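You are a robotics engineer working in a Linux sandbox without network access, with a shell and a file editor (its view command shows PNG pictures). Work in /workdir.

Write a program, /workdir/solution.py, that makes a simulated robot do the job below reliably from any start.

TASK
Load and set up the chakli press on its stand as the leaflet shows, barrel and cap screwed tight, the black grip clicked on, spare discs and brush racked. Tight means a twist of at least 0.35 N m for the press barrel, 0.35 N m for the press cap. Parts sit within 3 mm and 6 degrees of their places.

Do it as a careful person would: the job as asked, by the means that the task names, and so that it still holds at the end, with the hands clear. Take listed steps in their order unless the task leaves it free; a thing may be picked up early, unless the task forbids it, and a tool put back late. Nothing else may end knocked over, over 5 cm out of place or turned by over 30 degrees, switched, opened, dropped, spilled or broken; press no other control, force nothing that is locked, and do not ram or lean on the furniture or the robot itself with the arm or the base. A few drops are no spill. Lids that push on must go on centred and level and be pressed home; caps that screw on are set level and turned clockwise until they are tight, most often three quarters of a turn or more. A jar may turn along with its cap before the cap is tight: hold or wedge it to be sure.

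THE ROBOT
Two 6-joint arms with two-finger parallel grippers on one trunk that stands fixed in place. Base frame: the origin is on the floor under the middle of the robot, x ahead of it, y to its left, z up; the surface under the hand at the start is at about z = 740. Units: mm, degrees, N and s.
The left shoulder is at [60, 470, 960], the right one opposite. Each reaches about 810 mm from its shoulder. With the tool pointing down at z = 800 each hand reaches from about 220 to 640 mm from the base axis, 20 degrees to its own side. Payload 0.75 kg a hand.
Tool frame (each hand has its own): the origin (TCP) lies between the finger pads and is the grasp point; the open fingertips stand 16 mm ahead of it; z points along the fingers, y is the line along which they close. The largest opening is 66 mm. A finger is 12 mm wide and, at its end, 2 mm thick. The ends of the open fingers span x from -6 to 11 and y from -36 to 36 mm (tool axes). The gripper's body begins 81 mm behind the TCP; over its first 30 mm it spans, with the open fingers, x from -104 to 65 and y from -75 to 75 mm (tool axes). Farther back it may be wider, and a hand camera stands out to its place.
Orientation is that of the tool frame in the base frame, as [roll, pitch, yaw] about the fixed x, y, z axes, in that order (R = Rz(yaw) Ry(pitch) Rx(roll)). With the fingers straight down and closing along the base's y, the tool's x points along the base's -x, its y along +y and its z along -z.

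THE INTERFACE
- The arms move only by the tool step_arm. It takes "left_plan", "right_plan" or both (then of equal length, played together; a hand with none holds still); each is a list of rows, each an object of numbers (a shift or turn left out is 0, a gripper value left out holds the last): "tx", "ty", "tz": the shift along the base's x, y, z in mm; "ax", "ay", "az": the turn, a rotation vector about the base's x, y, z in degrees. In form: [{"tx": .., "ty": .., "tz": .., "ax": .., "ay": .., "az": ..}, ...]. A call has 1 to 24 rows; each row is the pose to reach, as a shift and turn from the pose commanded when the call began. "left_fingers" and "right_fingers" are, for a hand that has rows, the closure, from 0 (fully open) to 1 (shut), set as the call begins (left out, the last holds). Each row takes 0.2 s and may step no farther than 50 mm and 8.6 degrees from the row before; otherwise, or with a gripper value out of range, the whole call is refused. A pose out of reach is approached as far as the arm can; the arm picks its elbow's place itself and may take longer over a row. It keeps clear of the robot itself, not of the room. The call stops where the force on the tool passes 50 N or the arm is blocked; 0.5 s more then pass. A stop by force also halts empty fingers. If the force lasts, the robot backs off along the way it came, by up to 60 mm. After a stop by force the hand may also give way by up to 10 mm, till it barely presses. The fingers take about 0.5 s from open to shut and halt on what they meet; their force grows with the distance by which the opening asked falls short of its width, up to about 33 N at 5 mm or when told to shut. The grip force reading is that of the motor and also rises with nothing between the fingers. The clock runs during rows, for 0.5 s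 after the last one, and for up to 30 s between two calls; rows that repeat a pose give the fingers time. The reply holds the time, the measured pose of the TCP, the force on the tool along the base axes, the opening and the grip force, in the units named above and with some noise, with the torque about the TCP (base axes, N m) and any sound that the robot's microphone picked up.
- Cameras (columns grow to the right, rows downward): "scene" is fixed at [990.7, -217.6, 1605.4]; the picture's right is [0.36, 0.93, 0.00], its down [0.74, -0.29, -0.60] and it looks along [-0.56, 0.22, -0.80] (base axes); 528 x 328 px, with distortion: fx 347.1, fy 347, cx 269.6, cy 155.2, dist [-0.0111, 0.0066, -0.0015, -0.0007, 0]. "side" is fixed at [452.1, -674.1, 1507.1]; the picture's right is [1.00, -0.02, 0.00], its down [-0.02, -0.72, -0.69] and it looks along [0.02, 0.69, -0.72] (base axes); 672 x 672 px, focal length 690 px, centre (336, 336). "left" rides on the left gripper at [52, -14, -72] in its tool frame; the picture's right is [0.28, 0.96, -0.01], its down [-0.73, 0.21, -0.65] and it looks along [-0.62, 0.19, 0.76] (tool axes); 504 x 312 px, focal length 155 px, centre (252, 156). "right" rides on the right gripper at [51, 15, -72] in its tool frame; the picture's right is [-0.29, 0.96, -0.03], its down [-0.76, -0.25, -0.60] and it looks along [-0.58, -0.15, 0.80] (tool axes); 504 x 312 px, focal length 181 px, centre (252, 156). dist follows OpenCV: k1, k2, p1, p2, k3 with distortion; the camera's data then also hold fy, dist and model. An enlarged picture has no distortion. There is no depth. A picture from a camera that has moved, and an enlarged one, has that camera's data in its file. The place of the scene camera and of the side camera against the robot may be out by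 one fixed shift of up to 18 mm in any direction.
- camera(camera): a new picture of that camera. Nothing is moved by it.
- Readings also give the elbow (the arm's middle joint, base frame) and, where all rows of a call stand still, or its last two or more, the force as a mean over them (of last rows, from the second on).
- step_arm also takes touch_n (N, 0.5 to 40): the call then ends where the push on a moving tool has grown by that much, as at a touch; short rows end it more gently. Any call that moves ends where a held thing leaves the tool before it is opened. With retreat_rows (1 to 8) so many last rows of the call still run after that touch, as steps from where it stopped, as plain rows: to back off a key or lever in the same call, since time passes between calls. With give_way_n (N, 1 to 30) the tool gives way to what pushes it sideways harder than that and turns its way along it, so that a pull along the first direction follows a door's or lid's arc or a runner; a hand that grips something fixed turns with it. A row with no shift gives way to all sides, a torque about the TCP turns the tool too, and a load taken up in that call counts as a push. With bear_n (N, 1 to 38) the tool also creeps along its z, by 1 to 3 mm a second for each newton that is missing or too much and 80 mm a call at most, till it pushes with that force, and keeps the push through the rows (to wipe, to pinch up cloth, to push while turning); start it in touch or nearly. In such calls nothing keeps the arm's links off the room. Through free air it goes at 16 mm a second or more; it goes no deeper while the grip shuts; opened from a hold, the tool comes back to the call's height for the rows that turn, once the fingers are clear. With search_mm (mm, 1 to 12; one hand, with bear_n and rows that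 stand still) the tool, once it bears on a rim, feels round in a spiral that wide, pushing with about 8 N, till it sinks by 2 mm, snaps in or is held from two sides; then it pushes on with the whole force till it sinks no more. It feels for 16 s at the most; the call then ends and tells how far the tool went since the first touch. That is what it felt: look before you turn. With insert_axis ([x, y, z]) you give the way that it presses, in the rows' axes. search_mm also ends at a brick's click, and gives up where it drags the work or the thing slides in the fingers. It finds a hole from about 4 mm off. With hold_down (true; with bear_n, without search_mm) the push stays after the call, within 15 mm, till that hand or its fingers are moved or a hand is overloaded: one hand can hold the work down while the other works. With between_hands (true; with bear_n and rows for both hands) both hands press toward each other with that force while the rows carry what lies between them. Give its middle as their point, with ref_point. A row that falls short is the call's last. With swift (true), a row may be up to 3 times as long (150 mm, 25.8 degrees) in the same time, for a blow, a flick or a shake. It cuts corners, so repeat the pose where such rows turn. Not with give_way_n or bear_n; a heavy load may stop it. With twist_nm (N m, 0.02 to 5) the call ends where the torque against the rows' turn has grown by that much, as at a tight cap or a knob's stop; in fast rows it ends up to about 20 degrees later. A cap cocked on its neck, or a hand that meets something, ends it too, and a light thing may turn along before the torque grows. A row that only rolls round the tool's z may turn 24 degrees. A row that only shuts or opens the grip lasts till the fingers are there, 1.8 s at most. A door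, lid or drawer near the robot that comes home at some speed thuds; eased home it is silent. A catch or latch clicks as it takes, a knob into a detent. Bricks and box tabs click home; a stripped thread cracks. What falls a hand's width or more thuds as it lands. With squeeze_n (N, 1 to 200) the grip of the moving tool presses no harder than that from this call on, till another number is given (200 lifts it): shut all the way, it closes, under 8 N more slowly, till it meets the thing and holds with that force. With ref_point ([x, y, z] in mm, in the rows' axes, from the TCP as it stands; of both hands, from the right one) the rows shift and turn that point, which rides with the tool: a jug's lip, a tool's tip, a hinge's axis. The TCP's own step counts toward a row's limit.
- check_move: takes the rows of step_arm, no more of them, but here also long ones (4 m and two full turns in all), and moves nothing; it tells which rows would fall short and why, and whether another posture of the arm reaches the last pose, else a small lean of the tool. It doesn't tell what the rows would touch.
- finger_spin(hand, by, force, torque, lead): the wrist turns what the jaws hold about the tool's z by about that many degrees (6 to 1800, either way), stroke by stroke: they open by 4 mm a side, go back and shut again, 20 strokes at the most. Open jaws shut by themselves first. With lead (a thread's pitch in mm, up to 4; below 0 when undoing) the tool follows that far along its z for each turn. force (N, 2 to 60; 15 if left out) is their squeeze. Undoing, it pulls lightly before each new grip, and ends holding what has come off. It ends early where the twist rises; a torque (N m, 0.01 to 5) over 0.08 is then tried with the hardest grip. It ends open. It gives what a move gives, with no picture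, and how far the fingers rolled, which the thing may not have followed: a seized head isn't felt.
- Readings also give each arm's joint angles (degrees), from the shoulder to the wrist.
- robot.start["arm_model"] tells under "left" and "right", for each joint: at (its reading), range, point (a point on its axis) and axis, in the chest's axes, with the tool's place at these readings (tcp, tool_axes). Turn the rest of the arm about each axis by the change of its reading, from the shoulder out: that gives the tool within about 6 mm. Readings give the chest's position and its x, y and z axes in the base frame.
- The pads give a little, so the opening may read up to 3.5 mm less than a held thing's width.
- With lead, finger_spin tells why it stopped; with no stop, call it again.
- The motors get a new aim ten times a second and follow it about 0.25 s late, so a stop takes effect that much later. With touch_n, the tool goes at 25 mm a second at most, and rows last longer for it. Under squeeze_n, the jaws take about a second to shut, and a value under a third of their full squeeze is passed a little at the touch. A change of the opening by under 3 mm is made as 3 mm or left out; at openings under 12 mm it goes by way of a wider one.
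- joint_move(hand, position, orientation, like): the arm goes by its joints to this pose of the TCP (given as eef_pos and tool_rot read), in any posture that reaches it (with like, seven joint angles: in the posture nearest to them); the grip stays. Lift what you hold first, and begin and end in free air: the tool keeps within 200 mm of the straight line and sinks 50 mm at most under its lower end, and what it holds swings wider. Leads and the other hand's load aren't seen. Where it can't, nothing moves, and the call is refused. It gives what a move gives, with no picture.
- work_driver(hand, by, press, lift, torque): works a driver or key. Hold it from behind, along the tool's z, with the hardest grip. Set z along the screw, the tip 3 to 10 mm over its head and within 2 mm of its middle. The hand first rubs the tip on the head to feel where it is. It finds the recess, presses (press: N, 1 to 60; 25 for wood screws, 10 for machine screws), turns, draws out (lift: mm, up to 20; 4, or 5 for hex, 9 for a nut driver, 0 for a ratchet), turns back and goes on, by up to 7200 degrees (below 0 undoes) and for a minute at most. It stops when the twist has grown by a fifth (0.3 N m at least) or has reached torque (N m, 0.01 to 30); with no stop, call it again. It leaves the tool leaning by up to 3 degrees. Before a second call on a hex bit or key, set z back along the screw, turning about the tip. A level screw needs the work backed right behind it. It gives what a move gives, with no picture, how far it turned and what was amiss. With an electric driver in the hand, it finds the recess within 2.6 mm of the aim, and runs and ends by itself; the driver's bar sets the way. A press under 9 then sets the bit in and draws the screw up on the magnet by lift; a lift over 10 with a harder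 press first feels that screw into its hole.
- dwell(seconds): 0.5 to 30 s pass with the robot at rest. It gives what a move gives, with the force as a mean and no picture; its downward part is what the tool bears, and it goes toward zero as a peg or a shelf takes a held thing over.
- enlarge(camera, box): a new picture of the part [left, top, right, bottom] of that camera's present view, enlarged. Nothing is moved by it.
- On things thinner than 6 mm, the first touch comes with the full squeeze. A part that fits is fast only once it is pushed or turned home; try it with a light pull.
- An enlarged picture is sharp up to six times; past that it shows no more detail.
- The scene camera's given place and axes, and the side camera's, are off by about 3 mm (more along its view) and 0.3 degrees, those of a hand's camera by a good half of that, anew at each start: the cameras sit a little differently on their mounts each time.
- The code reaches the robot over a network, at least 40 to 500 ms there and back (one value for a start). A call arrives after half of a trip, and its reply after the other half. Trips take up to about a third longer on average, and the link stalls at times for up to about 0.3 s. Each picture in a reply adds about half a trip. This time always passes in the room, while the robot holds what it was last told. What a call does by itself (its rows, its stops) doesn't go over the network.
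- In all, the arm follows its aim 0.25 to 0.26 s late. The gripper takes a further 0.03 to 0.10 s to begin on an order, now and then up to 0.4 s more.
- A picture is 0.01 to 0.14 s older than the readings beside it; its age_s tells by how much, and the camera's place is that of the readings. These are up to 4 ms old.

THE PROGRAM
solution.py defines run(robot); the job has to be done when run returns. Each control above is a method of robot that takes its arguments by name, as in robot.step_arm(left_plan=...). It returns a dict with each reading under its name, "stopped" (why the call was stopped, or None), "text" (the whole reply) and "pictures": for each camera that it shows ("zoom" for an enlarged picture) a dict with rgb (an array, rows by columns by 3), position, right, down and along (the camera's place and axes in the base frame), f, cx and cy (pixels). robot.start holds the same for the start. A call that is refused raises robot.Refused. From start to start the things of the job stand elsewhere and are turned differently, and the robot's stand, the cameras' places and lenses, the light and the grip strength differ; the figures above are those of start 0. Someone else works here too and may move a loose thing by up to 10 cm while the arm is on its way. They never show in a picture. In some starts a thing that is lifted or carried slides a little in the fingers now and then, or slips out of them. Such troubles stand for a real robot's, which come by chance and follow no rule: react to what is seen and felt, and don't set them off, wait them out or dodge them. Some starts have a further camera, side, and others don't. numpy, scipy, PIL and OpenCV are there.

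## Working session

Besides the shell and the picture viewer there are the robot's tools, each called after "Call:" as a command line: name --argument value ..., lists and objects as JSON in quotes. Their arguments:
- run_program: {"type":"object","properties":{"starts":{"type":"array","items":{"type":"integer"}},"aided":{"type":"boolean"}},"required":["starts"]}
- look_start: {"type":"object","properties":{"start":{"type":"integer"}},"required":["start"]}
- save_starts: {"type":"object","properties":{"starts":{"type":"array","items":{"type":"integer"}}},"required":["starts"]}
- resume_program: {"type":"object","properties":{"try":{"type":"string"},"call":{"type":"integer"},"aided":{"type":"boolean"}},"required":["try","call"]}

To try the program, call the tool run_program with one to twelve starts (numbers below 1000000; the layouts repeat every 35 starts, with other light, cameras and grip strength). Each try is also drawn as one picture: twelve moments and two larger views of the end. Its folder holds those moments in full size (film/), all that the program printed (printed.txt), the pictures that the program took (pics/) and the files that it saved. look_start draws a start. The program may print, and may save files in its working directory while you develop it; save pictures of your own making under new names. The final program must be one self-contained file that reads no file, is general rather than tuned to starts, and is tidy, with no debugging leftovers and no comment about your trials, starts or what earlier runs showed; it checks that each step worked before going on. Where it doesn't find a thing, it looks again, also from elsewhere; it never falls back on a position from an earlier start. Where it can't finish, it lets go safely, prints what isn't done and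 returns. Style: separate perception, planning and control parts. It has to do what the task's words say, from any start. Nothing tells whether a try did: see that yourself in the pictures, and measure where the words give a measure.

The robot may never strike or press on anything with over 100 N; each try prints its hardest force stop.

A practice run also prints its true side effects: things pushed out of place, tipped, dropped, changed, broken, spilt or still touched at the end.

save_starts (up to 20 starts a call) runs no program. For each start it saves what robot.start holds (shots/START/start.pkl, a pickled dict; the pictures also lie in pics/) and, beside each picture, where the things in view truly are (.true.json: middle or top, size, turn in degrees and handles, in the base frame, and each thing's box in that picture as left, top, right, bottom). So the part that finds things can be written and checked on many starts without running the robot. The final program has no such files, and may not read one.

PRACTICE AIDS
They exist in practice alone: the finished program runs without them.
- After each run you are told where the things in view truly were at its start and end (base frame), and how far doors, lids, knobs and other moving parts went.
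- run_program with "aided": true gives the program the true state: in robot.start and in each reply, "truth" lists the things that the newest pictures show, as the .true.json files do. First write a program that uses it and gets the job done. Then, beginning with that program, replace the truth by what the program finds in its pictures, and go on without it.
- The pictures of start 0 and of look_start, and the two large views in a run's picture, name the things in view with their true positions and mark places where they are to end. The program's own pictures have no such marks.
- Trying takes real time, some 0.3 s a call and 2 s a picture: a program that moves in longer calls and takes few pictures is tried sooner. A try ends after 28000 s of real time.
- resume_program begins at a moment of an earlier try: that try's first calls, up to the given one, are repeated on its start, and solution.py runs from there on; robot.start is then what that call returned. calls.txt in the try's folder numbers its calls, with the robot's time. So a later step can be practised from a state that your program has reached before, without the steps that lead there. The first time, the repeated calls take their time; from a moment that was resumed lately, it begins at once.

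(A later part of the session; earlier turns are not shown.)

```bash
cd /workdir && cat src/j_skills.py
```

```text
# ============================================================================ control: handling

HOVER = 16.0    # how high over its first rim a part is held to be looked at
PECKS = np.r_[np.zeros((2, 3)), polygon(1, 0, 4)[[0, 2, 1, 3]]]
LEAST_TWIST = 0.42      # the twist that the task asks for, with the wrist's own friction


def holding(arm):
    """Whether the fingers stand as far apart as the part that they took is wide."""
    width = arm.hold.width * arm.load.scale
    return max(0.55, width - (12 if arm.load.kind.soft else 4.5)) < arm.gap < width + 3


class Hands(Scout):
    """The skills: take, carry, put in, let go, screw, click on."""

    def take(self, move):
        """Close the fingers on a part. Tells whether it did, or found the part elsewhere and needs a new plan."""
        part, arm, scene = move.part, move.arm, self.scene
        gap = opening(move.hold, part.scale)
        planned = part.pose
        self.travel(arm, backed_off(arm, part.pose @ move.grasp, 80))
        if abs(arm.gap - gap) > 3:
            arm.set_gap(gap, squeeze_n=200)
        views = []
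        for distance in (35, None):
            views.append(arm.look(np.vstack(part.solids()), 12))
            if not self.see(part, views):
                self.refind_stand() if part is scene.stand else self.refind(part)
                return False
            if (np.array(part.offset(part.pose, planned)) > 8).any():
                return False
            if distance:
                arm.line_to(backed_off(arm, part.pose @ move.grasp, distance), 80)
        tool = part.pose @ move.grasp
        self.close_in(arm, tool, move.hold.depth + 9, abs(gap - move.hold.width * part.scale) / 2)
        if move.hold.grounded:
            arm.line_to(shift(-Z * 1.5) @ tool, 10, force=-3 * Z)
        slide = inverse(tool) @ arm.pose
        if move.hold.inside:
            arm.widen(move.hold.width * part.scale)
        else:
            arm.set_gap(0, rows=4, squeeze_n=4 if part.kind.soft else 200)
        say("  closed", part.name, "gap", arm.gap, "of", move.hold.width * part.scale, difference(slide, np.eye(4)))  # DEV
        arm.load, arm.hold = part, move.hold
        arm.grasp = move.grasp @ motion(difference(slide, np.eye(4)) * [1, 0, 1, 0, 1, 0])
        if not holding(arm):
            raise Mishap(f"the fingers did not close on the {part.name}")
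        return True

    def see(self, part, views):
        if part is self.scene.stand:
            return self.see_stand(views[-1], 8)
        found = self.scene.refine(part, views[-1:], 8)
        if found.good and len(views) > 1 and part.offset(found.pose, part.pose)[0] < 3:
            part.pose = found.pose
            found = self.scene.refine(part, views)
        found.score += part.kind.ragged
        if found.good:
            part.pose = part.settled(found.pose)
        return found.good

    def close_in(self, arm, tool, above, play):
        """Bring the open fingers down round a part."""
        for _ in range(3):
            self.settle(arm, shift(Z * above) @ tool, min(2.5, 0.5 * play))
            arm.line_to(tool, 20)
            if length((arm.pose - tool)[:3, 3]) > 1.5:
                arm.line_to(tool, 10)
            if length((arm.pose - tool)[:3, 3]) < 3:
                return
        raise Mishap("the fingers did not get round the part")

    @staticmethod
    def settle(arm, tool, tolerance, tries=4):
        """Come down to a pose in free air, again if the joints stick too far beside it."""
        for attempt in range(tries):
            if attempt:
                arm.line_to(shift(Z * 5) @ tool, 30, rest=0)
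            arm.line_to(tool, 15 if attempt else 40)
            say("   settle", difference(arm.pose, tool))  # DEV
            if length((arm.pose - tool)[:2, 3]) < tolerance:
                break

    def check_load(self, arm):
        """See how the part sits in the fingers. Returns by how many mm it has slid."""
        part, tool = arm.load, arm.pose
        if not holding(arm):
            raise Mishap(f"the {part.name} has slipped out")
        before = part.pose = tool @ inverse(arm.grasp)
        squash = min(1, (arm.gap + 1) / (arm.hold.width * part.scale)) if part.kind.soft else 1
        found = match_held(part, arm.look(np.vstack(part.solids()), 10), tool, squash, 0.3 if arm.hold.flat else 1.5)
        say("  held", part.name, found.score, int(found.shown), arm.gap, carry(found.pose - part.pose, part.middle) @ arm.pose[:3, :3], difference(found.pose, part.pose)[3:] @ arm.pose[:3, :3])  # DEV
        if found.good:
            part.pose, arm.grasp = found.pose, inverse(found.pose) @ tool
        elif found.score < 0.3:
            raise Mishap(f"the {part.name} is not in the fingers as it was taken")
        return np.linalg.norm(carry(part.pose - before, part.shape.corners), axis=1).max()

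    def bring(self, arm, goal, height):
        """Carry the held part over a pose. Returns the turn, of those that leave it the same, that it has there."""
        for _ in range(3):
            alike = self.planner.best_alike(arm, goal)
            if alike is None:
                raise Mishap(f"the {arm.load.name} cannot be set down as it is held")
            self.travel(arm, arm.chain.within_reach(shift(Z * (height + HOVER)) @ goal @ alike @ arm.grasp, 20), 120)
            if self.check_load(arm) < 5:
                break
        return alike

    def pass_rim(self, arm, place, spread, depth):
        """Lower the held part `depth` mm past a rim that it meets within `spread` mm of this place, if it goes in."""
        for attempt, aside in enumerate(spread * PECKS):
            tool = place @ arm.grasp
            aim = shift(aside) @ tool
            self.settle(arm, shift(Z * 4) @ aim, 1.2, 2)
            if attempt % 2 and self.check_load(arm) > 2:
                break
            for deep in range(3, depth + 7, 3):
                arm.line_to(shift(-Z * deep) @ aim, 12, learn=False)
                sunk = (tool - arm.pose)[2, 3]
                say("   rim", attempt, deep, difference(arm.pose, tool)[:3] @ self.scene.stand.pose[:3, :3], difference(arm.pose, tool)[3:])  # DEV
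                if sunk > depth:
                    return True
                if deep - sunk > 3:
                    break
        return False

    @staticmethod
    def set_down(arm, tool, slack):
        """Lower the held part till it rests. Tells whether that is within `slack` mm of this pose of the tool."""
        for push in (2, 5, 8):
            arm.line_to(shift(-Z * 1.5) @ tool, 30, force=-push * Z)
            say("   down", push, difference(arm.pose, tool))  # DEV
            if (arm.pose - tool)[2, 3] < slack:
                return True
        return arm.hold.flat and (arm.pose - tool)[2, 3] < slack + 5

    def hang(self, arm, tool, slack):
        """Hold a part still at a pose, or as much higher as the fingers need to open. Tells whether it got there."""
        fingers = carry(tool, hand_points(round(arm.gap), arm.side))
        room = 3.5 if arm.load.kind.soft else 1.2
        tool = shift(Z * max(0, Relief(self.scene, arm.load).overlap(fingers, 0) + room)) @ tool
        self.settle(arm, tool, 0.7, 10)
        if (arm.pose - tool)[2, 3] < -0.5:
            arm.line_to(shift(Z * 0.5) @ tool, 10)
        return (arm.pose - tool)[2, 3] < slack

    def let_go(self, arm, drop=0.0):
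        """Open the fingers, little by little if the part has a drop to fall, and draw back to where the hand sees it."""
        part, tool = arm.load, arm.pose
        part.pose, arm.load = shift(-Z * drop) @ tool @ inverse(arm.grasp), None
        if not drop:
            arm.exert(tool)
        else:
            arm.widen(arm.hold.width * part.scale + 1)
            if part.kind.soft:
                arm.line_to(shift(Z * 10) @ tool, 30)
        arm.set_gap(opening(arm.hold, part.scale), rows=3)
        arm.line_to(arm.chain.within_reach(shift(Z * 25) @ tool, 20), 40)
        self.travel(arm, backed_off(arm, tool, 85), 100)

    def put_aside(self, arm, place):
        alike = self.bring(arm, place, 14 * (arm.load.kind is DISC))
        self.set_down(arm, place @ alike @ arm.grasp, 4)
        self.let_go(arm)

    def lay_down(self, arm):
        """Put what a hand holds on a free place, going by feel."""
        arm.load.pose = arm.pose @ inverse(arm.grasp)
        place = self.planner.resting_place(arm)
        if place is not None:
            tool = place @ self.planner.best_alike(arm, place) @ arm.grasp
            self.travel(arm, arm.chain.within_reach(shift(Z * 25) @ tool, 20), 120)
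            self.set_down(arm, tool, 4)
        self.let_go(arm)

    def end_stroke(self, arm):
        part, seated = arm.load, arm.load.pose
        self.let_go(arm)
        part.pose = seated
        self.check_stand(arm)

    def screw(self, part, tightening):
        """Turn a part down its thread, stroke by stroke, until it has borne the twist long enough."""
        beats = tightening.beats
        for _ in range(20):
            part.pose = part.settled(part.pose)
            move, angle = self.planner.stroke(part, tightening.holds)
            if not np.isfinite(move.cost):
                raise Stuck(f"the {part.name} cannot be reached to turn it")
            if not self.take(move):
                raise Mishap(f"the {part.name} is not where it was")
            arm = move.arm
            begun = arm.q[5]  # DEV
            if self.spin(arm, angle):
                beats = self.tighten(arm, tightening, beats)
            say("  stroke", part.name, arm.name, angle, begun - arm.q[5], beats)  # DEV
            self.end_stroke(arm)
            if beats <= 0:
                return
        raise Stuck(f"the {part.name} does not get tight")

    @staticmethod
    def spin(arm, angle):
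        """Turn the held part clockwise down its thread. Tells whether the twist has risen."""
        start = arm.pose
        axis = (start @ inverse(arm.grasp))[:3, 3]
        arm.exert(start, 3)
        path = [shift(-Z * LEAD * a / 360) @ turn(-Z * a, axis) @ start for a in np.linspace(0, angle, 60)[1:]]
        reply = arm.follow(arm.chain.solve(np.array(path)), 34, force=-3 * Z, twist_nm=0.2)
        return bool(reply["stopped"]) or arm.torque[2] > 0.2

    @staticmethod
    def tighten(arm, tightening, beats):
        """Keep up the twist on the held part for some beats, or till it turns on or slips far. Returns those left.

        A beat in which the pads slip counts the less, the weaker the twist was.
        """
        start, turned = arm.pose, 0
        axis = (start @ inverse(arm.grasp))[:3, 3]
        asked = wanted = tightening.twist
        for _ in range(3 * tightening.beats + 10):
            arm.exert(shift(Z * (arm.pose - start)[2, 3]) @ turn(-Z * turned, axis) @ start, tightening.push, asked)
            turned = difference(start, arm.pose)[5]
            beats -= np.interp(arm.torque[2], [LEAST_TWIST, 0.82 * wanted], [0, 1])
            asked = min(asked + np.clip(0.5 * (wanted - arm.torque[2]), -0.3, 0.07), 1.3 * wanted)
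            say("   twist", turned, arm.torque[2], arm.force[2], (arm.pose - start)[2, 3])  # DEV
            if beats <= 0 or turned > 32:
                break
        return beats

    def click_on(self, grip, rod):
        """Press the grip home while the other hand pinches the rod, which spares the dough."""
        cost, holder, pinch, presser, press = self.planner.brace(rod, carry(grip.pose, Z * GRIP_HEIGHT * grip.scale))
        say("brace", cost, holder.name, holder.chain.solve(pinch).round(), pinch[:3, 2], presser.chain.solve(press).round())  # DEV
        if not np.isfinite(cost):
            raise Stuck("the press cannot be reached with both hands")
        holder.set_gap(WIDEST, squeeze_n=200)
        presser.set_gap(0, squeeze_n=200)
        self.travel(holder, pinch @ shift(-Z * 60))
        try:
            self.pinch(holder, pinch, ROD_WIDTH * grip.scale)
            pinched, self.active = holder.pose, None
            self.travel(presser, presser.chain.within_reach(shift(Z * 25) @ press, 20), 120)
            self.press(presser, press)
            holder.line_to(shift(Z) @ pinched, 15, force=2 * Z)
            say("  lifted", difference(holder.pose, pinched))  # DEV
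        finally:
            if self.active is presser:
                self.park()
            self.active = holder
            holder.set_gap(WIDEST, rows=3)
            holder.line_to(pinch @ shift(-Z * 60), 60)

    @staticmethod
    def pinch(arm, tool, width):
        """Reach level for an upright rod and close on it, a little higher or lower if the fingers meet something."""
        for higher in (0, 2, -2, 4):
            for _ in range(4):
                arm.line_to(shift(Z * (higher + 4)) @ tool @ shift(-Z * 6), 50, rest=0)
                arm.line_to(shift(Z * higher) @ tool, 15)
                say("   pinch", difference(arm.pose, tool)[:3] @ tool[:3, :3])  # DEV
                if length((arm.pose - tool)[:3, 3] - Z * higher) < 1.5:
                    break
            arm.set_gap(0, rows=4)
            say("   pinched", arm.gap, difference(arm.pose, tool)[:3] @ tool[:3, :3])  # DEV
            if abs(arm.gap + 1 - width) < 3:
                return
            arm.set_gap(WIDEST, rows=3)
        raise Mishap("the fingers did not close on the plunger's rod")

    def press(self, arm, tool):
        """Push down with the shut fingers, harder and harder until there is a snap."""
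        self.settle(arm, shift(Z * 5) @ tool, 1.5)
        arm.line_to(tool, 15, force=-2 * Z)
        for push in range(4, 47, 3):
            if arm.snapped or arm.force[2] > 37 or (tool - arm.pose)[2, 3] > 11:
                break
            arm.exert(shift(Z * (arm.pose - tool)[2, 3]) @ tool, push)
            say("   press", push, arm.force[2], difference(arm.pose, tool)[:3])  # DEV
        arm.exert(arm.pose)
        arm.line_to(arm.chain.within_reach(shift(Z * 25) @ tool, 20), 40)

    def drag_stand(self, move):
        stand = self.scene.stand
        goal = shift(move) @ stand.pose
        for _ in range(3):
            relief = Relief(self.scene, stand)
            plan = self.planner.best_move(stand, *(self.planner.hold_costs(stand, pose, relief)
                                                   for pose in (stand.pose, goal)))
            say("drag", move, plan.cost)  # DEV
            if np.isfinite(plan.cost) and self.take(plan):
                break
        else:
            raise Mishap("the stand could not be taken")
        arm, start = plan.arm, plan.arm.pose
        way = (goal - stand.pose)[:3, 3]
        pull = 11 * unit(way)
        for share in [*np.linspace(0, 1, int(length(way) / 30) + 2)[1:], 1, 1]:
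            aim = shift(share * way) @ start
            arm.line_to(aim, 40, force=pull - (3 + 0.4 * length(pull)) * Z)
            lag = (aim - arm.pose)[:3, 3]
            pull += 0.18 * lag * [1, 1, 0]
            say("  dragged", lag, pull, arm.gap, arm.force)  # DEV
            if lag[2] < -3.5 or length(pull) > 25 or (share == 1 and length(lag) < 5):
                break
        self.release_stand(arm)
        say("  stand now", difference(stand.pose, goal))  # DEV

    def release_stand(self, arm):
        stand, before = self.scene.stand, self.scene.stand.pose
        self.let_go(arm)
        after, stand.pose = stand.pose, before
        self.scene.move_stand(shift([*after[:2, 3], before[2, 3]]) @ turn(Z * heading(after[:, 0])))
        self.refind_stand()
```

```bash
cd /workdir && cat src/z_job.py src/i_looking.py
```

```text
# ============================================================================ the job

@dataclass
class Step:
    """One picture of the leaflet. A place is given as a part that is already there and a point in its frame."""
    part: Part
    rims: list          # the places where the part meets a rim on its way down
    seat: tuple
    drop: float = 0.0   # how far above its seat it is let go, where the fingers cannot follow it down
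    slack: float = 2.0  # how far short of its seat it may rest before it is screwed or pressed home
    attitude: np.ndarray = field(default_factory=lambda: np.eye(4))
    done: bool = False


def leaflet_steps(scene):
    stand, middle = scene.stand, POCKET * [1, 1, 0]
    ring, star, barrel, dough, plunger, wing, cap, grip, brush = scene.parts[len(SLOTS):]
    scene.parts[:len(SLOTS)] = sorted(scene.parts[:len(SLOTS)], key=lambda disc: disc.centre[0])
    on_edge = turn(Y * 90) @ shift(-scene.parts[0].middle)
    return [*(Step(disc, [(stand, slot + Z * 22.5)], (stand, slot + Z * 9), attitude=on_edge)
              for disc, slot in zip(scene.parts, SLOTS)),
            Step(ring, [(stand, middle)], (stand, POCKET)),
            Step(star, [], (ring, Z * 5.6), drop=14.5),
            Step(barrel, [(ring, Z * 17.8)], (ring, Z * 8), slack=6.5),
            Step(dough, [(barrel, Z * 85)], (barrel, Z * 0), drop=49.5, slack=5),
            Step(plunger, [(barrel, Z * 88)], (barrel, Z * 58.2), slack=3),
            Step(wing, [(barrel, Z * 87.3)], (barrel, Z * 70.2), attitude=turn(Z * 1.5)),
            Step(cap, [(plunger, Z * 71), (plunger, Z * 57), (barrel, Z * 88)], (barrel, Z * 76.5), slack=7),
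            Step(grip, [(plunger, Z * 88)], (plunger, Z * 74), slack=3.5),
            Step(brush, [(stand, SOCKET + Z * 18)], (stand, SOCKET), slack=4)]


class Job(Hands):
    """Works through the leaflet, checks each step and tries it again after a mishap."""

    steps = ()

    def work(self):
        self.persist(self.get_bearings)
        self.steps = leaflet_steps(self.scene)
        self.persist(self.arrange_stand)
        self.order_discs()
        sequels = {BARREL: self.screw_barrel, DOUGH: self.retighten_barrel, WING: self.check_plunger,
                   CAP: self.screw_cap, GRIP: self.click_grip}
        for step in self.steps:
            if step.part.kind is DISC and SKIP_DISCS:  # DEV
                continue  # DEV
            for arm in self.arms:
                arm.snapped = False
            self.persist(self.mount, step)
            if step.part.kind in sequels:
                self.persist(sequels[step.part.kind], step)
            step.done = True

    def persist(self, action, *arguments):
        for _ in range(6):
            try:
                self.recover()
                return action(*arguments)
            except Mishap as mishap:
                say("MISHAP", mishap)  # DEV
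                reason = str(mishap)
        raise Stuck(reason)

    def step_of(self, kind):
        return next(step for step in self.steps if step.part.kind is kind)

    def recover(self):
        """After something went wrong: empty the hands, and find what has fallen or got lost."""
        for arm in self.arms:
            part = arm.load
            if part and not self.unload(arm):
                self.find_fallen(part)
        if any(step.part.pose is None for step in self.steps):
            self.find_missing()

    def unload(self, arm):
        """Let go of a part where that is safe. Tells whether it was still in the fingers."""
        if arm.load is self.scene.stand:
            self.release_stand(arm)
        elif arm.load.mounted:
            self.end_stroke(arm)
        elif holding(arm):
            self.lay_down(arm)
        else:
            self.let_go(arm)
            return False
        return True

    def find_fallen(self, part):
        """Find a part that has left the fingers: in its seat, if it hung over that, or round about."""
        last_seen = part.centre
        step = next(step for step in self.steps if step.part is part)
        seat = self.place_of(step, step.seat)
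        if length((carry(seat, part.middle) - last_seen)[:2]) < 15:
            part.pose = seat
            if self.inspect(part):
                part.mounted = self.sits(step, step.slack)
                return
        self.refind(part, last_seen)

    def place_of(self, step, place, above=0.0):
        base, point = place
        scene = self.scene
        spot = carry(base.pose, point * scene.scale) + Z * above * scene.scale
        return shift(spot) @ turn(Z * heading(scene.stand.pose[:, 0])) @ step.attitude

    def sits(self, step, slack=0.0):
        """Whether a part was last seen at its place, or no more than `slack` above it."""
        part, seat = step.part, self.place_of(step, step.seat)
        off = carry(part.pose - seat, part.middle)
        say("SITS", part.name, carry(inverse(self.scene.stand.pose), part.pose[:3, 3]) / part.scale, off, part.offset(part.pose, seat)[1])  # DEV
        return (length(off[:2]) < (5 if part.kind.soft else 3) and -3 < off[2] < max(2.5, slack + 1)
                and part.offset(part.pose, seat)[1] < 6)

    def arrange_stand(self):
        """Slide the stand to where both hands reach it well, after clearing its way."""
        for _ in range(6):
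            way, blockers = self.planner.stand_shift()
            say("stand shift", way, [b.name for b in blockers], self.planner.stand_cost(self.scene.stand.pose), self.planner.stand_cost(shift(way) @ self.scene.stand.pose))  # DEV
            moves = [self.planner.clearing(part, self.planner.room_for_press(way)) for part in blockers]
            move = min([Move(np.inf), *moves], key=COST)
            if np.isfinite(move.cost):
                if self.take(move):
                    self.put_aside(move.arm, move.stopover)
            elif way.any() and not blockers:
                self.drag_stand(way)
            else:
                return

    def order_discs(self):
        """Fill the slots toward the hand that takes the discs, so that the last one can serve to pass them on."""
        discs = self.steps[:len(SLOTS)]
        shoulder = self.handier(discs[0].part.centre).chain.shoulder
        first, last = (length(self.place_of(step, step.seat)[:3, 3] - shoulder) for step in (discs[0], discs[-1]))
        if first < last:
            self.steps[:len(SLOTS)] = discs[::-1]

    def fetch(self, step):
        part = step.part
        for _ in range(8):
            move = self.planner.move(part, self.place_of(step, step.seat, step.drop))
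            if not np.isfinite(move.cost):
                raise Stuck(f"the {part.name} cannot be reached")
            say("STEP", move.part.name, move.cost, move.arm.name, move.hold.spot, move.hold.toward, move.stopover is not None and move.stopover[:3, 3], move.arm.chain.solve(move.part.pose @ move.grasp).round())  # DEV
            if self.take(move):
                if move.stopover is None:
                    return move.arm
                self.put_aside(move.arm, move.stopover)
        raise Mishap(f"the {part.name} could not be taken")

    def see_base(self, arm, step):
        """With the part in hand, see exactly where the things are that it has to meet. Tells whether they stayed."""
        scene, hover = self.scene, arm.pose
        bases = [base for base in dict([*step.rims, step.seat]) if base.kind in (RING, BARREL)]
        lookout = self.planner.lookout(arm, [scene.stand, *bases])
        aside = length((lookout - hover)[:3, 3]) > 1
        say("  lookout", (lookout - hover)[:3, 3] @ hover[:3, :3])  # DEV
        if aside:
            self.travel(arm, lookout, 120)
        if not self.check_stand(arm):
            return False
        for base in bases:
            found = scene.refine(base, [arm.look(np.vstack(base.solids()), 6)], sigmas=(1.5, 1.5, 0, 0, 0, 2))
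            if found.good and found.shown > 90:
                base.pose = found.pose
        if aside:
            self.travel(arm, hover, 120)
        return True

    def put_in(self, arm, step, spread):
        seat = self.place_of(step, step.seat, step.drop)
        top = self.place_of(step, step.rims[0]) if step.rims else seat
        alike = self.bring(arm, seat, (top - seat)[2, 3])
        if not self.see_base(arm, step):
            return False
        for base, point in step.rims:
            depth = 8 if base.kind is PLUNGER else 3    # the plunger gives way on the dough
            if not self.pass_rim(arm, self.place_of(step, (base, point)) @ alike, spread, depth):
                return False
        tool = self.place_of(step, step.seat, step.drop) @ alike @ arm.grasp
        return self.hang(arm, tool, step.slack) if step.drop else self.set_down(arm, tool, step.slack)

    def mount(self, step):
        part = step.part
        if not part.mounted:
            arm = self.fetch(step)
            if not any(self.put_in(arm, step, spread) for spread in (0.8, 1.3, 0.8, 1.8)):
                raise Mishap(f"the {part.name} did not go in")
            part.mounted = True
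            self.let_go(arm, step.drop * part.scale)
        if not self.inspect(part):
            self.refind(part)
        if not self.sits(step, step.slack):
            part.mounted = False
            raise Mishap(f"the {part.name} does not sit in its place")
        if part.kind in (RING, BARREL):
            part.pose = part.settled(part.pose)

    def check_plunger(self, _):
        """The plunger stands loose on the dough, and has to be upright for the cap."""
        self.mount(self.step_of(PLUNGER))

    def screw_barrel(self, step):
        self.screw(step.part, BARREL_HOME)
        if not (self.inspect(step.part) and self.sits(step)):
            raise Mishap("the barrel is tight short of its seat")
        step.part.pose = step.part.settled(step.part.pose)

    def retighten_barrel(self, _):
        """The dough's weight settles the star disc, which eases the barrel on it."""
        self.screw(self.scene.part(BARREL), BARREL_AGAIN)

    def screw_cap(self, step):
        wing, plunger = self.scene.part(WING), self.scene.part(PLUNGER)
        self.screw(step.part, CAP_HOME)
        if not (self.inspect(step.part, wing) and self.sits(step)):
            raise Mishap("the cap is tight short of its seat")
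        wing.pose = wing.settled(wing.pose, 10)
        if not self.sits(self.step_of(WING)):
            raise Stuck("the wing grip has turned along with the cap")
        plunger.pose = shift([*step.part.pose[:2, 3], plunger.pose[2, 3]])
        self.inspect(plunger)

    def click_grip(self, step):
        grip, cap = step.part, self.scene.part(CAP)
        if not any(arm.snapped for arm in self.arms):
            self.click_on(grip, carry(cap.pose, Z * CAP_HEIGHT * cap.scale) + Z * 3)
        if not (self.inspect(grip) and self.sits(step) and any(arm.snapped for arm in self.arms)):
            raise Mishap("the black grip did not click on")

    def finish(self):
        """Leave nothing in the fingers, and the hands clear of the work."""
        for _ in range(4):
            try:
                for arm in self.arms:
                    if arm.load:
                        self.unload(arm)
                return self.park()
            except (Mishap, Stuck) as trouble:
                reason = str(trouble)
        for arm in self.arms:
            arm.set_gap(WIDEST)
        raise Stuck(reason)


def run(robot):
    job = Job(robot)
    for action in (job.work, job.finish):
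        try:
            action()
        except (Mishap, Stuck) as trouble:
            undone = [step.part.name for step in job.steps if not step.done] if job.steps else ["the whole job"]
            print(f"Stopped, because {trouble}. Not done: {', '.join(undone or ['parking the hands'])}.")


# ============================================================================ control: moving and looking

class Scout:
    """Moves the hands through free air and keeps the scene up to date with their cameras."""

    def __init__(self, robot):
        self.arms = [Arm(robot, name) for name in ("left", "right")]
        self.scene = self.planner = self.active = None

    def travel(self, arm, goal, speed=200):
        """Bring a tool to a pose, with the other arm out of the way."""
        if self.active is not arm:
            self.park()
            arm.jump(arm.chain.solve(parking(arm)))     # a stop of either arm resets the commands of both
            self.active = arm
        path = np.linspace(arm.q, arm.chain.solve(goal), 20)
        if self.planner:
            rise, path = self.planner.route(arm, goal)
            if len(rise) > 1:
                arm.follow(rise, speed, rest=0)     # in a call of its own, or the soft joints would cut the corner
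        arm.follow(path, speed)
        if not arm.command_known or length((arm.pose - goal)[:3, 3]) > 9:
            say("resync", arm.command_known, difference(arm.pose, goal))  # DEV
            arm.jump(path[-1])

    def park(self):
        if self.active:
            arm = self.active
            self.travel(arm, parking(arm))
            if arm.load:
                arm.load.pose = arm.pose @ inverse(arm.grasp)
            self.active = None

    def view_from(self, arm, pose, points=None, margin=0):
        self.travel(arm, pose)
        return arm.look(points, margin)

    def get_bearings(self):
        """Calibrate both arms on the stand, then find everything else."""
        for arm in self.arms:
            arm.jump(arm.chain.solve(parking(arm)))
        for _ in range(3):
            calibration = Calibration(self.arms)
            if all(self.calibrate(arm, calibration) for arm in self.arms):
                break
        else:
            raise Stuck("the stand was not found")
        note("cal", calibration.stand, calibration.scale, {a.name: (a.offsets, a.mount) for a in self.arms})  # DEV
        views = self.survey()
        self.scene = Scene(calibration.stand, calibration.scale)
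        self.scene.chart(views)
        self.planner = Planner(self.scene, self.arms)
        note("survey", None)  # DEV
        if not self.recognise(views):
            self.find_missing()
        self.scene.note_holders()
        note("scene", self.scene.boards, self.scene.edge, [p.pose for p in self.scene.parts])  # DEV

    def calibrate(self, arm, calibration):
        def add_view(point, distance, yaw, lean, margin):
            pose = viewpoint(arm, point, distance, yaw, lean)
            if pose is not None:
                calibration.add_stand(arm, self.view_from(arm, pose, point, margin))

        self.travel(arm, shift([480, arm.side * 400, 930]) @ DOWN)
        views = []
        for gap in (20, WIDEST):
            arm.set_gap(gap)
            views.append(arm.look(arm.pose[:3, 3], gap / 2 + 14))
        calibration.add_fingers(arm, views)
        for y, yaw in ((0, 40), (120, 0), (-120, 70)):
            if calibration.stand is None:
                add_view(np.array([460, y, TABLE_ROUGHLY]), 380, yaw * arm.side, 0, 190)
        if calibration.stand is None:
            return False
        for station in ((400, 0, 40), (260, 0, 0), (240, 80, 0), (240, 155, 0), (230, 0, 30), (240, -80, 0), (240, -155, 0)):
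            add_view(calibration.stand[:3, 3], *station, 115)
        return calibration.review(arm)

    def survey(self, yaw=0):
        """Pictures of the whole table from above."""
        views = []
        for arm in sorted(self.arms, key=lambda arm: arm is not self.active):
            for y, rows in ((140, (280, 400, 520, 640)), (420, (640, 520, 400, 280))):
                for x in rows:
                    spot = np.array([x, y * arm.side, TABLE_ROUGHLY + 20])
                    pose = viewpoint(arm, spot, 360, yaw - heading(spot - arm.chain.shoulder))
                    if pose is not None:
                        views.append(self.view_from(arm, pose, spot, 135))
        return views

    def handier(self, point, bonus=0):
        """The empty hand that is nearer to a point, with a bonus (mm) for the one that is at work."""
        return min((arm for arm in self.arms if not arm.load),
                   key=lambda arm: length(point - arm.chain.shoulder) - bonus * (arm is self.active))

    def inspect(self, *parts):
        """See the stand, and parts on it from two sides or four. Tells whether they all show about where they should."""
        for afresh in (False, True):
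            options = [(*self.planner.vantages(arm, parts[0], afresh), arm) for arm in self.arms]
            _, poses, arm = min(options, key=lambda option: option[0] - 12 * ((option[2] is self.active) != afresh))
            views = []
            for pose in poses:
                self.travel(arm, pose)
                if not views and not self.check_stand(arm):
                    raise Mishap("the stand has moved")
                views.append([arm.look(np.vstack(part.solids()), 8) for part in parts])
            finds = [self.scene.refine(part, own, tips=(5, 10)) for part, own in zip(parts, zip(*views))]
            if finds and all(found.good for found in finds):
                for part, found in zip(parts, finds):
                    part.pose = found.pose
                return True
        return False

    def views_of(self, point, distance, stations, margin):
        """Pictures of a point from several (yaw, lean)."""
        arm = self.handier(point, 120)
        poses = [viewpoint(arm, point, distance, *station) for station in stations]
        return [self.view_from(arm, pose, point, margin) for pose in poses if pose is not None]

    def recognise(self, views, **area):
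        """Find missing parts in pictures, with a closer look at doubtful finds. Tells whether none is missing now."""
        scene = self.scene
        scene.mirages = []
        for _ in range(4):
            known_mirages = len(scene.mirages)
            for part in sorted(scene.recognise(views, **area), key=lambda part: part.centre[1]):
                close = self.views_of(part.centre, 220, [(0, 0), (70, 25)], 60)
                found = scene.refine(part, close, 8) if close else Match(part.pose)
                if found.score + part.kind.ragged > 0.5 and scene.plausible(part, found):
                    part.pose = part.settled(found.pose)
                else:
                    scene.mirages.append((part.kind, part.centre))
                    part.pose = None
            if len(scene.mirages) == known_mirages:
                break
        return all(part.pose is not None for part in scene.parts)

    def find_missing(self, near=None):
        """Search for the parts whose place is not known: round a point first, then all over the table."""
        if near is not None:
            x, y = near[:2]
            views = [view for step in ((-70, 0), (0, 70), (70, 0), (0, -70)) for view in
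                     self.views_of(np.array([x + step[0], y + step[1], self.scene.table + 20]), 330, [(0, 0)], 130)]
            if self.recognise(views, area=(x - 160, x + 160, y - 160, y + 160)):
                return
        for yaw in (40, -40):
            if self.recognise(self.survey(yaw)):
                return
        raise Stuck("not found: " + ", ".join(part.name for part in self.scene.parts if part.pose is None))

    def refind(self, part, near=None):
        near = part.centre if near is None else near
        part.pose, part.mounted = None, False
        self.find_missing(near)

    def see_stand(self, view, reach):
        """Bring the stand's pose up to date from a picture. Tells whether it showed there."""
        scene = self.scene
        blockers = [(part.shape, part.pose) for part in scene.neighbours(scene.stand)]
        pose, fit = fit_in_view(view, scene.stand.shape, scene.stand.pose, [reach, reach, 1.5, 0, 0, reach / 2],
                                reach, blockers)
        show("stand", [Contour(view, scene.stand.shape, inverse(view.pose) @ pose, [(s, inverse(view.pose) @ p, .8) for s, p in blockers])], f"{fit.score:.2f}")  # DEV
        say("  see stand", fit.score, fit.counts, fit.unknowns[[0, 1, 2, 5]])  # DEV
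        if fit.score < 0.5 or fit.counts[0] < 50:
            return False
        scene.move_stand(pose)
        return True

    def check_stand(self, arm):
        """See the stand from where a hand is, else from farther off. Tells whether it is about where it was."""
        stand, before, here = self.scene.stand, self.scene.stand.pose, arm.pose
        seen = self.see_stand(arm.look(np.vstack(stand.solids())), 8)
        if not seen:
            self.refind_stand()
        stayed = stand.offset(stand.pose, before)[0] < 10
        if stayed and not seen:
            self.travel(arm, here, 120)
        return stayed

    def refind_stand(self):
        scene = self.scene
        for station in ((0, 0), (70, 10), (-70, 10)):
            for view in self.views_of(scene.stand.pose[:3, 3], 380, [station], 190):
                if self.see_stand(view, 25):
                    return
                pose, fit = spot_stand(view, scene.stand.shape)
                if fit.score > 0.6:
                    scene.move_stand(shift([*pose[:2, 3], scene.stand.pose[2, 3]]) @ turn(Z * heading(pose[:, 0])))
                    if self.see_stand(view, 25):
                        return
        raise Stuck("the stand was not found")
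```

```bash
cd /workdir && cat src/h_control.py; ./lg 031_start28 | tail -60
```

```text
# ============================================================================ control

ROW_TIME = 0.2
ROW_KEYS = ("tx", "ty", "tz", "ax", "ay", "az")
STIFFNESS = np.array([1.2, 4.5, 4.5, 1.3, 4.5, 0.17])   # N m for each degree that a joint trails its command


class Mishap(Exception):
    """Something went otherwise than planned; the step can be tried again."""


class Stuck(Exception):
    """The job cannot go on."""


class Lag:
    """Learns how far each joint stays behind its command: by its load and by the way that it last turned."""

    def __init__(self):
        # per joint: constant, times load, times direction, times direction and load
        self.terms = np.array([[0, 0, 0.12, 0], [0, -0.13, 0.28, 0.056], [0, -0.10, 0, 0.07],
                               [0, -0.8, 0, 0], [0, -0.55, 0.11, 0], [0, 0, 0.08, 0]], float)
        self.spread = np.array([np.diag([0.08, s, 0.08, s]) ** 2 for s in (0, 0.02, 0.02, 0.3, 0.2, 0.3)])

    @staticmethod
    def features(load, direction):
        return np.stack([np.ones_like(load), load, direction, direction * np.abs(load)], axis=-1)

    def predict(self, load, direction):
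        return (self.features(load, direction) * self.terms).sum(axis=-1)

    def learn(self, load, direction, lag, joints):
        for j in joints:
            f = self.features(load, direction)[j]
            self.spread[j] += np.diag([0.004, 0, 0.004, 0]) ** 2
            gain = self.spread[j] @ f / (f @ self.spread[j] @ f + 0.22 ** 2)
            self.terms[j] += gain * (lag[j] - f @ self.terms[j])
            self.spread[j] -= np.outer(gain, f @ self.spread[j])


class Arm:
    """One arm with its gripper and camera. Postures and poses are the true ones, as far as calibration knows."""

    def __init__(self, robot, name):
        self.robot, self.name = robot, name
        self.chain = Chain(robot.start["arm_model"][name], robot.start[f"{name}_eef_pos"])
        self.side = np.sign(self.chain.shoulder[1])
        self.offsets = np.zeros(6)
        self.read(robot.start)
        self.lens = View(robot.start["pictures"][name])
        self.mount = inverse(self.pose) @ self.lens.pose
        self.command = self.measured
        self.command_known = False
        self.direction = np.zeros(6)
        self.lag = Lag()
        self.snapped = False            # whether a snap has been heard since this was last cleared
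        self.load = self.hold = None    # the part in the hand, and how it was taken
        self.grasp = None               # the tool's pose in that part's frame

    def read(self, reply):
        def value(key):
            return np.array(reply[f"{self.name}_{key}"], float)
        q = value("joint angles")[JOINTS] * self.chain.signs
        roll, pitch, yaw = value("tool_rot")
        pose = shift(value("eef_pos")) @ turn(Z * yaw) @ turn(Y * pitch) @ turn(X * roll)
        miss = np.r_[difference(pose, self.chain.pose(q)), np.zeros(6)]
        weights = np.repeat([0.4, 1, 1], [3, 3, 6])
        slopes = np.r_[self.chain.jacobian(q), np.eye(6)] * weights[:, None]
        self.measured = q + np.linalg.lstsq(slopes, miss * weights, rcond=None)[0]
        self.gap, self.force, self.torque = float(value("finger_gap")), value("ft_force"), value("ft_torque")

    @property
    def q(self):
        return self.measured + self.offsets

    @property
    def pose(self):
        return self.chain.pose(self.q)

    def call(self, control, **arguments):
        try:
            reply = getattr(self.robot, control)(**arguments)
        except self.robot.Refused as refusal:
            raise Mishap(f"the {self.name} arm refused a move: {refusal}") from None
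        self.read(reply)
        self.snapped |= "snap" in reply["text"].partition("heard")[2]
        return reply

    def send(self, commands, **options):
        """Run one row for each commanded posture."""
        for batch in np.array_split(commands, -(-len(commands) // 24)):
            start = self.chain.pose(self.command)
            rows = [dict(zip(ROW_KEYS, difference(pose, start).round(3).tolist())) for pose in self.chain.pose(batch)]
            reply = self.call("step_arm", **{f"{self.name}_plan": rows}, **options)
            self.command = batch[-1]
            if reply["stopped"]:
                self.forget_command()
                if "twist_nm" not in options:
                    raise Mishap(f"the {self.name} arm was stopped: {reply['stopped']}")
                break
        return reply

    def forget_command(self):
        """After the robot has set the command by itself, take it to be where the arm rests."""
        self.direction = np.zeros(6)
        self.command = self.commands_for(self.q, self.direction)
        self.command_known = False

    def commands_for(self, postures, directions):
        return postures - self.offsets + self.lag.predict(self.chain.weight_torques(postures), directions)

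    def follow(self, path, speed, rest=1, learn=True, force=None, **options):
        """Move through postures that lie close together, easing in and out, perhaps exerting a force."""
        before = self.q
        postures = timed(self.chain, np.vstack([before, path]), speed)
        directions = []
        for step in np.diff(np.vstack([before, postures]), axis=0):
            self.direction = np.where(np.abs(step) > 0.04 / len(postures), np.sign(step), self.direction)
            directions.append(self.direction)
        commands = self.commands_for(postures, np.array(directions))
        if force is not None:
            commands, learn = commands + self.chain.torques(postures[-1], force) / STIFFNESS, False
        reply = self.send(short_steps(self.chain, [self.command, *commands, *[commands[-1]] * rest]), **options)
        note("lag", self.name, self.q, self.direction, self.command - self.measured, postures[-1], self.q - before, speed, self.command_known and learn)  # DEV
        if np.abs(self.q - postures[-1]).max() > 3.5:
            self.command_known = False
        if learn and self.command_known:
            moved = np.flatnonzero((self.q - before) * self.direction > 0.08)
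            self.lag.learn(self.chain.weight_torques(self.q), self.direction, self.command - self.measured, moved)
        return reply

    def jump(self, q):
        """Go to a posture in free air by the joints, which also tells where the command stands."""
        self.direction = np.sign(q - self.q)
        command = self.commands_for(q, self.direction)
        m = self.chain.pose(command)
        angles = np.degrees([np.arctan2(m[2, 1], m[2, 2]), -np.arcsin(m[2, 0]), np.arctan2(m[1, 0], m[0, 0])])
        like = np.insert(command * self.chain.signs, 2, 0)
        reply = self.call("joint_move", hand=self.name, position=m[:3, 3].tolist(), orientation=angles.tolist(),
                          like=like.tolist())
        self.command, self.command_known = command, not reply["stopped"]

    def line_to(self, pose, speed, **options):
        return self.follow(straight(self.chain, self.pose, pose), speed, **options)

    def exert(self, pose, push=0.0, twist=0.0):
        """Push down (N) and twist clockwise (N m) on what keeps the tool at a pose; with neither, relax there."""
        q, self.direction = self.chain.solve(pose), np.zeros(6)
        command = self.commands_for(q, self.direction) + self.chain.torques(q, -Z * push, -Z * twist) / STIFFNESS
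        return self.send(short_steps(self.chain, [self.command, (self.command + command) / 2, command]))

    def look(self, points=None, margin=0):
        """A picture by the hand's camera, enlarged to what lies within a margin (mm) of some points."""
        camera, size = self.pose @ self.mount, self.lens.size
        middle, half = size / 2, size / 2
        if points is not None:
            seen = carry(inverse(camera), np.reshape(points, (-1, 3)))
            pixels = self.lens.project(np.r_[seen + (X + Y) * margin, seen - (X + Y) * margin]).clip(0, size)
            half = size / 2 * max((np.ptp(pixels, axis=0) / size).max(), 1 / 5)
            middle = np.clip((pixels.min(axis=0) + pixels.max(axis=0)) / 2, half, size - half)
        box = np.r_[middle - half, middle + half].round().astype(int).tolist()
        view = View(self.robot.enlarge(camera=self.name, box=box)["pictures"]["zoom"])
        view.joints = self.measured
        if self.load:
            self.load.pose = self.pose @ inverse(self.grasp)
        return self.seat(view, self.pose)

    def seat(self, view, tool):
        """Give a picture the pose of this arm's camera for a pose of the tool, with all that the hand hides."""
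        view.pose = tool @ self.mount
        view.blockers = [(fingers_shape(round(self.gap)), inverse(self.mount), 1.0)]
        if self.load:
            view.blockers.append((self.load.shape, inverse(self.grasp @ self.mount), 1.0))
        return view

    def set_gap(self, gap, rows=2, **options):
        closure = float(np.clip(1 - gap / WIDEST, 0, 1))
        return self.send(np.tile(self.command, (rows, 1)), **{f"{self.name}_fingers": closure}, **options)

    def widen(self, gap):
        """Open the fingers in the least steps that they make, so that they strike nothing hard."""
        for step in np.linspace(self.gap, gap, max(1, int((gap - self.gap) / 3.2)) + 1)[1:]:
            self.set_gap(step, rows=2)


def straight(chain, start, end):
    """Postures along the straight way between two poses."""
    six = difference(end, start)
    count = int(max(length(six[:3]) / 8, length(six[3:]) / 4)) + 1
    return chain.solve(chain.within_reach([nudged(start, six * (i + 1) / count) for i in range(count)], 18))


def row_lengths(chain, postures, longest, widest):
    """The steps between postures, counted in rows of the given length (mm) and turn (degrees)."""
    poses = chain.pose(postures)
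    steps = np.array([difference(b, a) for a, b in zip(poses, poses[1:])])
    return np.maximum(np.linalg.norm(steps[:, :3], axis=1) / longest, np.linalg.norm(steps[:, 3:], axis=1) / widest)


def timed(chain, path, speed):
    """One posture for each row along a path, at this speed (mm/s) between a slow start and a slow end."""
    lengths = row_lengths(chain, path, speed * ROW_TIME, min(7.0, speed / 8))
    marks = np.r_[0, np.cumsum(np.maximum(lengths, np.abs(np.diff(path, axis=0)).max(axis=1) / 10) + 1e-9)]
    rows = np.arange(int(marks[-1] + min(2.2, 2.5 * marks[-1])) + 1)
    pace = np.minimum(1, np.minimum((rows + 1) / 2, (rows[::-1] + 0.5) / 3.2))
    return np.array([np.interp(np.cumsum(pace) / pace.sum() * marks[-1], marks, joint) for joint in path.T]).T


def short_steps(chain, commands):
    """The commands after the first, with more put in where a row would step too far."""
    commands = np.array(commands)
    counts = row_lengths(chain, commands, 48, 8.3).astype(int) + 1
    return np.vstack([np.linspace(a, b, n + 1)[1:] for a, b, n in zip(commands, commands[1:], counts)])
671 held plunger 0.74 315 8.3 [-0.0 0.3 -0.7] [0.2 0.3 -0.1]
671 lookout [28.14 -14.2 -28.8]
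674 see stand 0.79 [132] [1.1 -0.1 1.0 0.0]
675 see barrel 0.65 162 [-0.7 -0.3 0.] [-0. -0. 0.]
677 settle [-0.79 1.6 -3.9 0.4 0.1 -0.1]
679 settle [0.22 -0.2 2.1 -0.0 -0.0 -0.1]
680 rim 0 3 [0.17 -0.1 -2.2] [0.0 -0.0 -0.0]
681 rim 0 6 [-0.06 -0.2 -5.4] [-0.0 -0.0 0.1]
682 down 2 [-0.28 -0.1 -2.0 -0.1 -0.1 0.0]
691 see stand 0.61 [211] [-0.8 -0.0 0.5 0.2]
694 see plunger 0.71 790 [0.3 0.4 1.2] [0.0 0.2 -0.0]
694 SITS plunger [0.67 -29.4 58.7] [0.1 0.3 -0.8] 0.09
694 STEP wing grip 5.86 left [39.5 0. 3.] [-0.6 0. -0.7] False [23. 25. 135. 92. 34. 33.]
699 see wing grip 0.68 757 [-2.1 1.8 -2.0] [0.7 0.2 0.3]
701 see wing grip 0.64 695 [-0.6 0.0 0.6] [1.6 0.2 -0.0]
701 see wing grip 0.66 1452 [0.3 0.0 0.1] [-0.4 -0.1 0.0]
702 settle [-1.37 1. 0.3 0.2 0.1 0.]
705 closed wing grip gap 30.9 of 16.02 [-1.8 -0.2 -0.6 0.1 0.1 -0.3]
705 MISHAP the fingers did not close on the wing grip
719 found wing grip [339.08 181.6 764.3] [0. -0. 1.] 0.8 19.1
719 STEP wing grip 5.91 left [39.5 0. 3.] [-0.6 0. -0.7] False [23. 25. 135. 93. 34. 32.]
722 see wing grip 0.68 757 [-1.7 2. -1.5] [0.7 0.1 0.3]
724 see wing grip 0.62 687 [-0.2 -0.0 0.5] [1.4 0.1 -0.0]
724 see wing grip 0.65 1445 [0.1 0.1 0.1] [-0.3 -0.0 0.0]
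725 settle [-1.45 1.0 -0.8 0.1 0.1 0.2]
727 closed wing grip gap 30.9 of 16.02 [-0.7 -0.0 -0.2 -0.0 -0.1 -0.1]
727 MISHAP the fingers did not close on the wing grip
741 found wing grip [337.97 181.1 764.4] [0. 0. 1.] 0.8 19.12
741 STEP wing grip 5.94 left [39.5 0. 3.] [-0.6 0. -0.7] False [23. 25. 135. 94. 34. 32.]
744 see wing grip 0.68 760 [-1.3 2.6 -0.8] [1.0 0.3 0.1]
746 see wing grip 0.63 687 [-0.6 -0.3 -0.5] [1.4 0.1 0.0]
746 see wing grip 0.65 1450 [0.3 0.2 0.6] [-0.1 0.0 -0.0]
747 settle [-0.74 0.8 -0.0 -0.1 0.0 -0.2]
749 closed wing grip gap 31.1 of 16.02 [-1.0 -0.0 0.1 -0.0 0.0 -0.0]
749 MISHAP the fingers did not close on the wing grip
763 found wing grip [337.75 181.0 764.3] [0. -0. 1.] 0.8 18.94
763 STEP wing grip 5.94 left [39.5 0. 3.] [-0.6 0. -0.7] False [23. 25. 135. 94. 34. 32.]
766 see wing grip 0.68 757 [-1.5 2.5 0.1] [1.1 0.0 0.2]
768 see wing grip 0.63 692 [-0.3 -0.2 -0.3] [1.8 0.0 0.0]
768 see wing grip 0.65 1452 [0.1 0.0 -0.3] [-0.5 -0.0 -0.0]
769 settle [-1.66 -0.6 -0.8 0.0 0.1 -0.3]
771 closed wing grip gap 31.1 of 16.02 [0.1 0.8 0.3 -0.3 0.0 0.2]
771 MISHAP the fingers did not close on the wing grip
785 found wing grip [337.47 181.0 764.5] [0. -0. 1.] 0.7 18.7
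785 STEP wing grip 5.94 left [39.5 0. 3.] [-0.6 0. -0.7] False [24. 25. 136. 94. 34. 31.]
788 see wing grip 0.68 760 [-1.4 2.2 -1.6] [0.8 0.1 0.2]
790 see wing grip 0.63 687 [-0.4 -0.1 0.6] [1.6 0.1 -0.0]
790 see wing grip 0.65 1447 [0.2 0.1 0.1] [-0.3 -0.1 0.0]
791 settle [-1.58 1.0 -0.6 -0.1 0.1 0.1]
793 closed wing grip gap 30.9 of 16.02 [-0.2 0.7 -0.8 0.1 -0.0 -0.1]
793 MISHAP the fingers did not close on the wing grip
807 found wing grip [337.32 180.9 764.4] [0. -0. 1.] 0.8 19.08
807 STEP wing grip 5.95 left [39.5 0. 3.] [-0.6 0. -0.7] False [24. 25. 136. 95. 34. 31.]
810 see wing grip 0.67 760 [-1.3 2.2 -1.4] [0.8 0.2 0.2]
812 see wing grip 0.61 687 [-0.5 0.0 0.7] [1.5 -0.0 -0.]
812 see wing grip 0.64 1447 [0.3 0.0 0.1] [-0.2 -0.0 -0.0]
813 settle [-0.25 0.9 -0.9 0.1 0.1 0.2]
815 closed wing grip gap 30.9 of 16.02 [-0.4 0.4 -0.6 0.2 -0.1 -0.3]
815 MISHAP the fingers did not close on the wing grip
821 END mem 206
```

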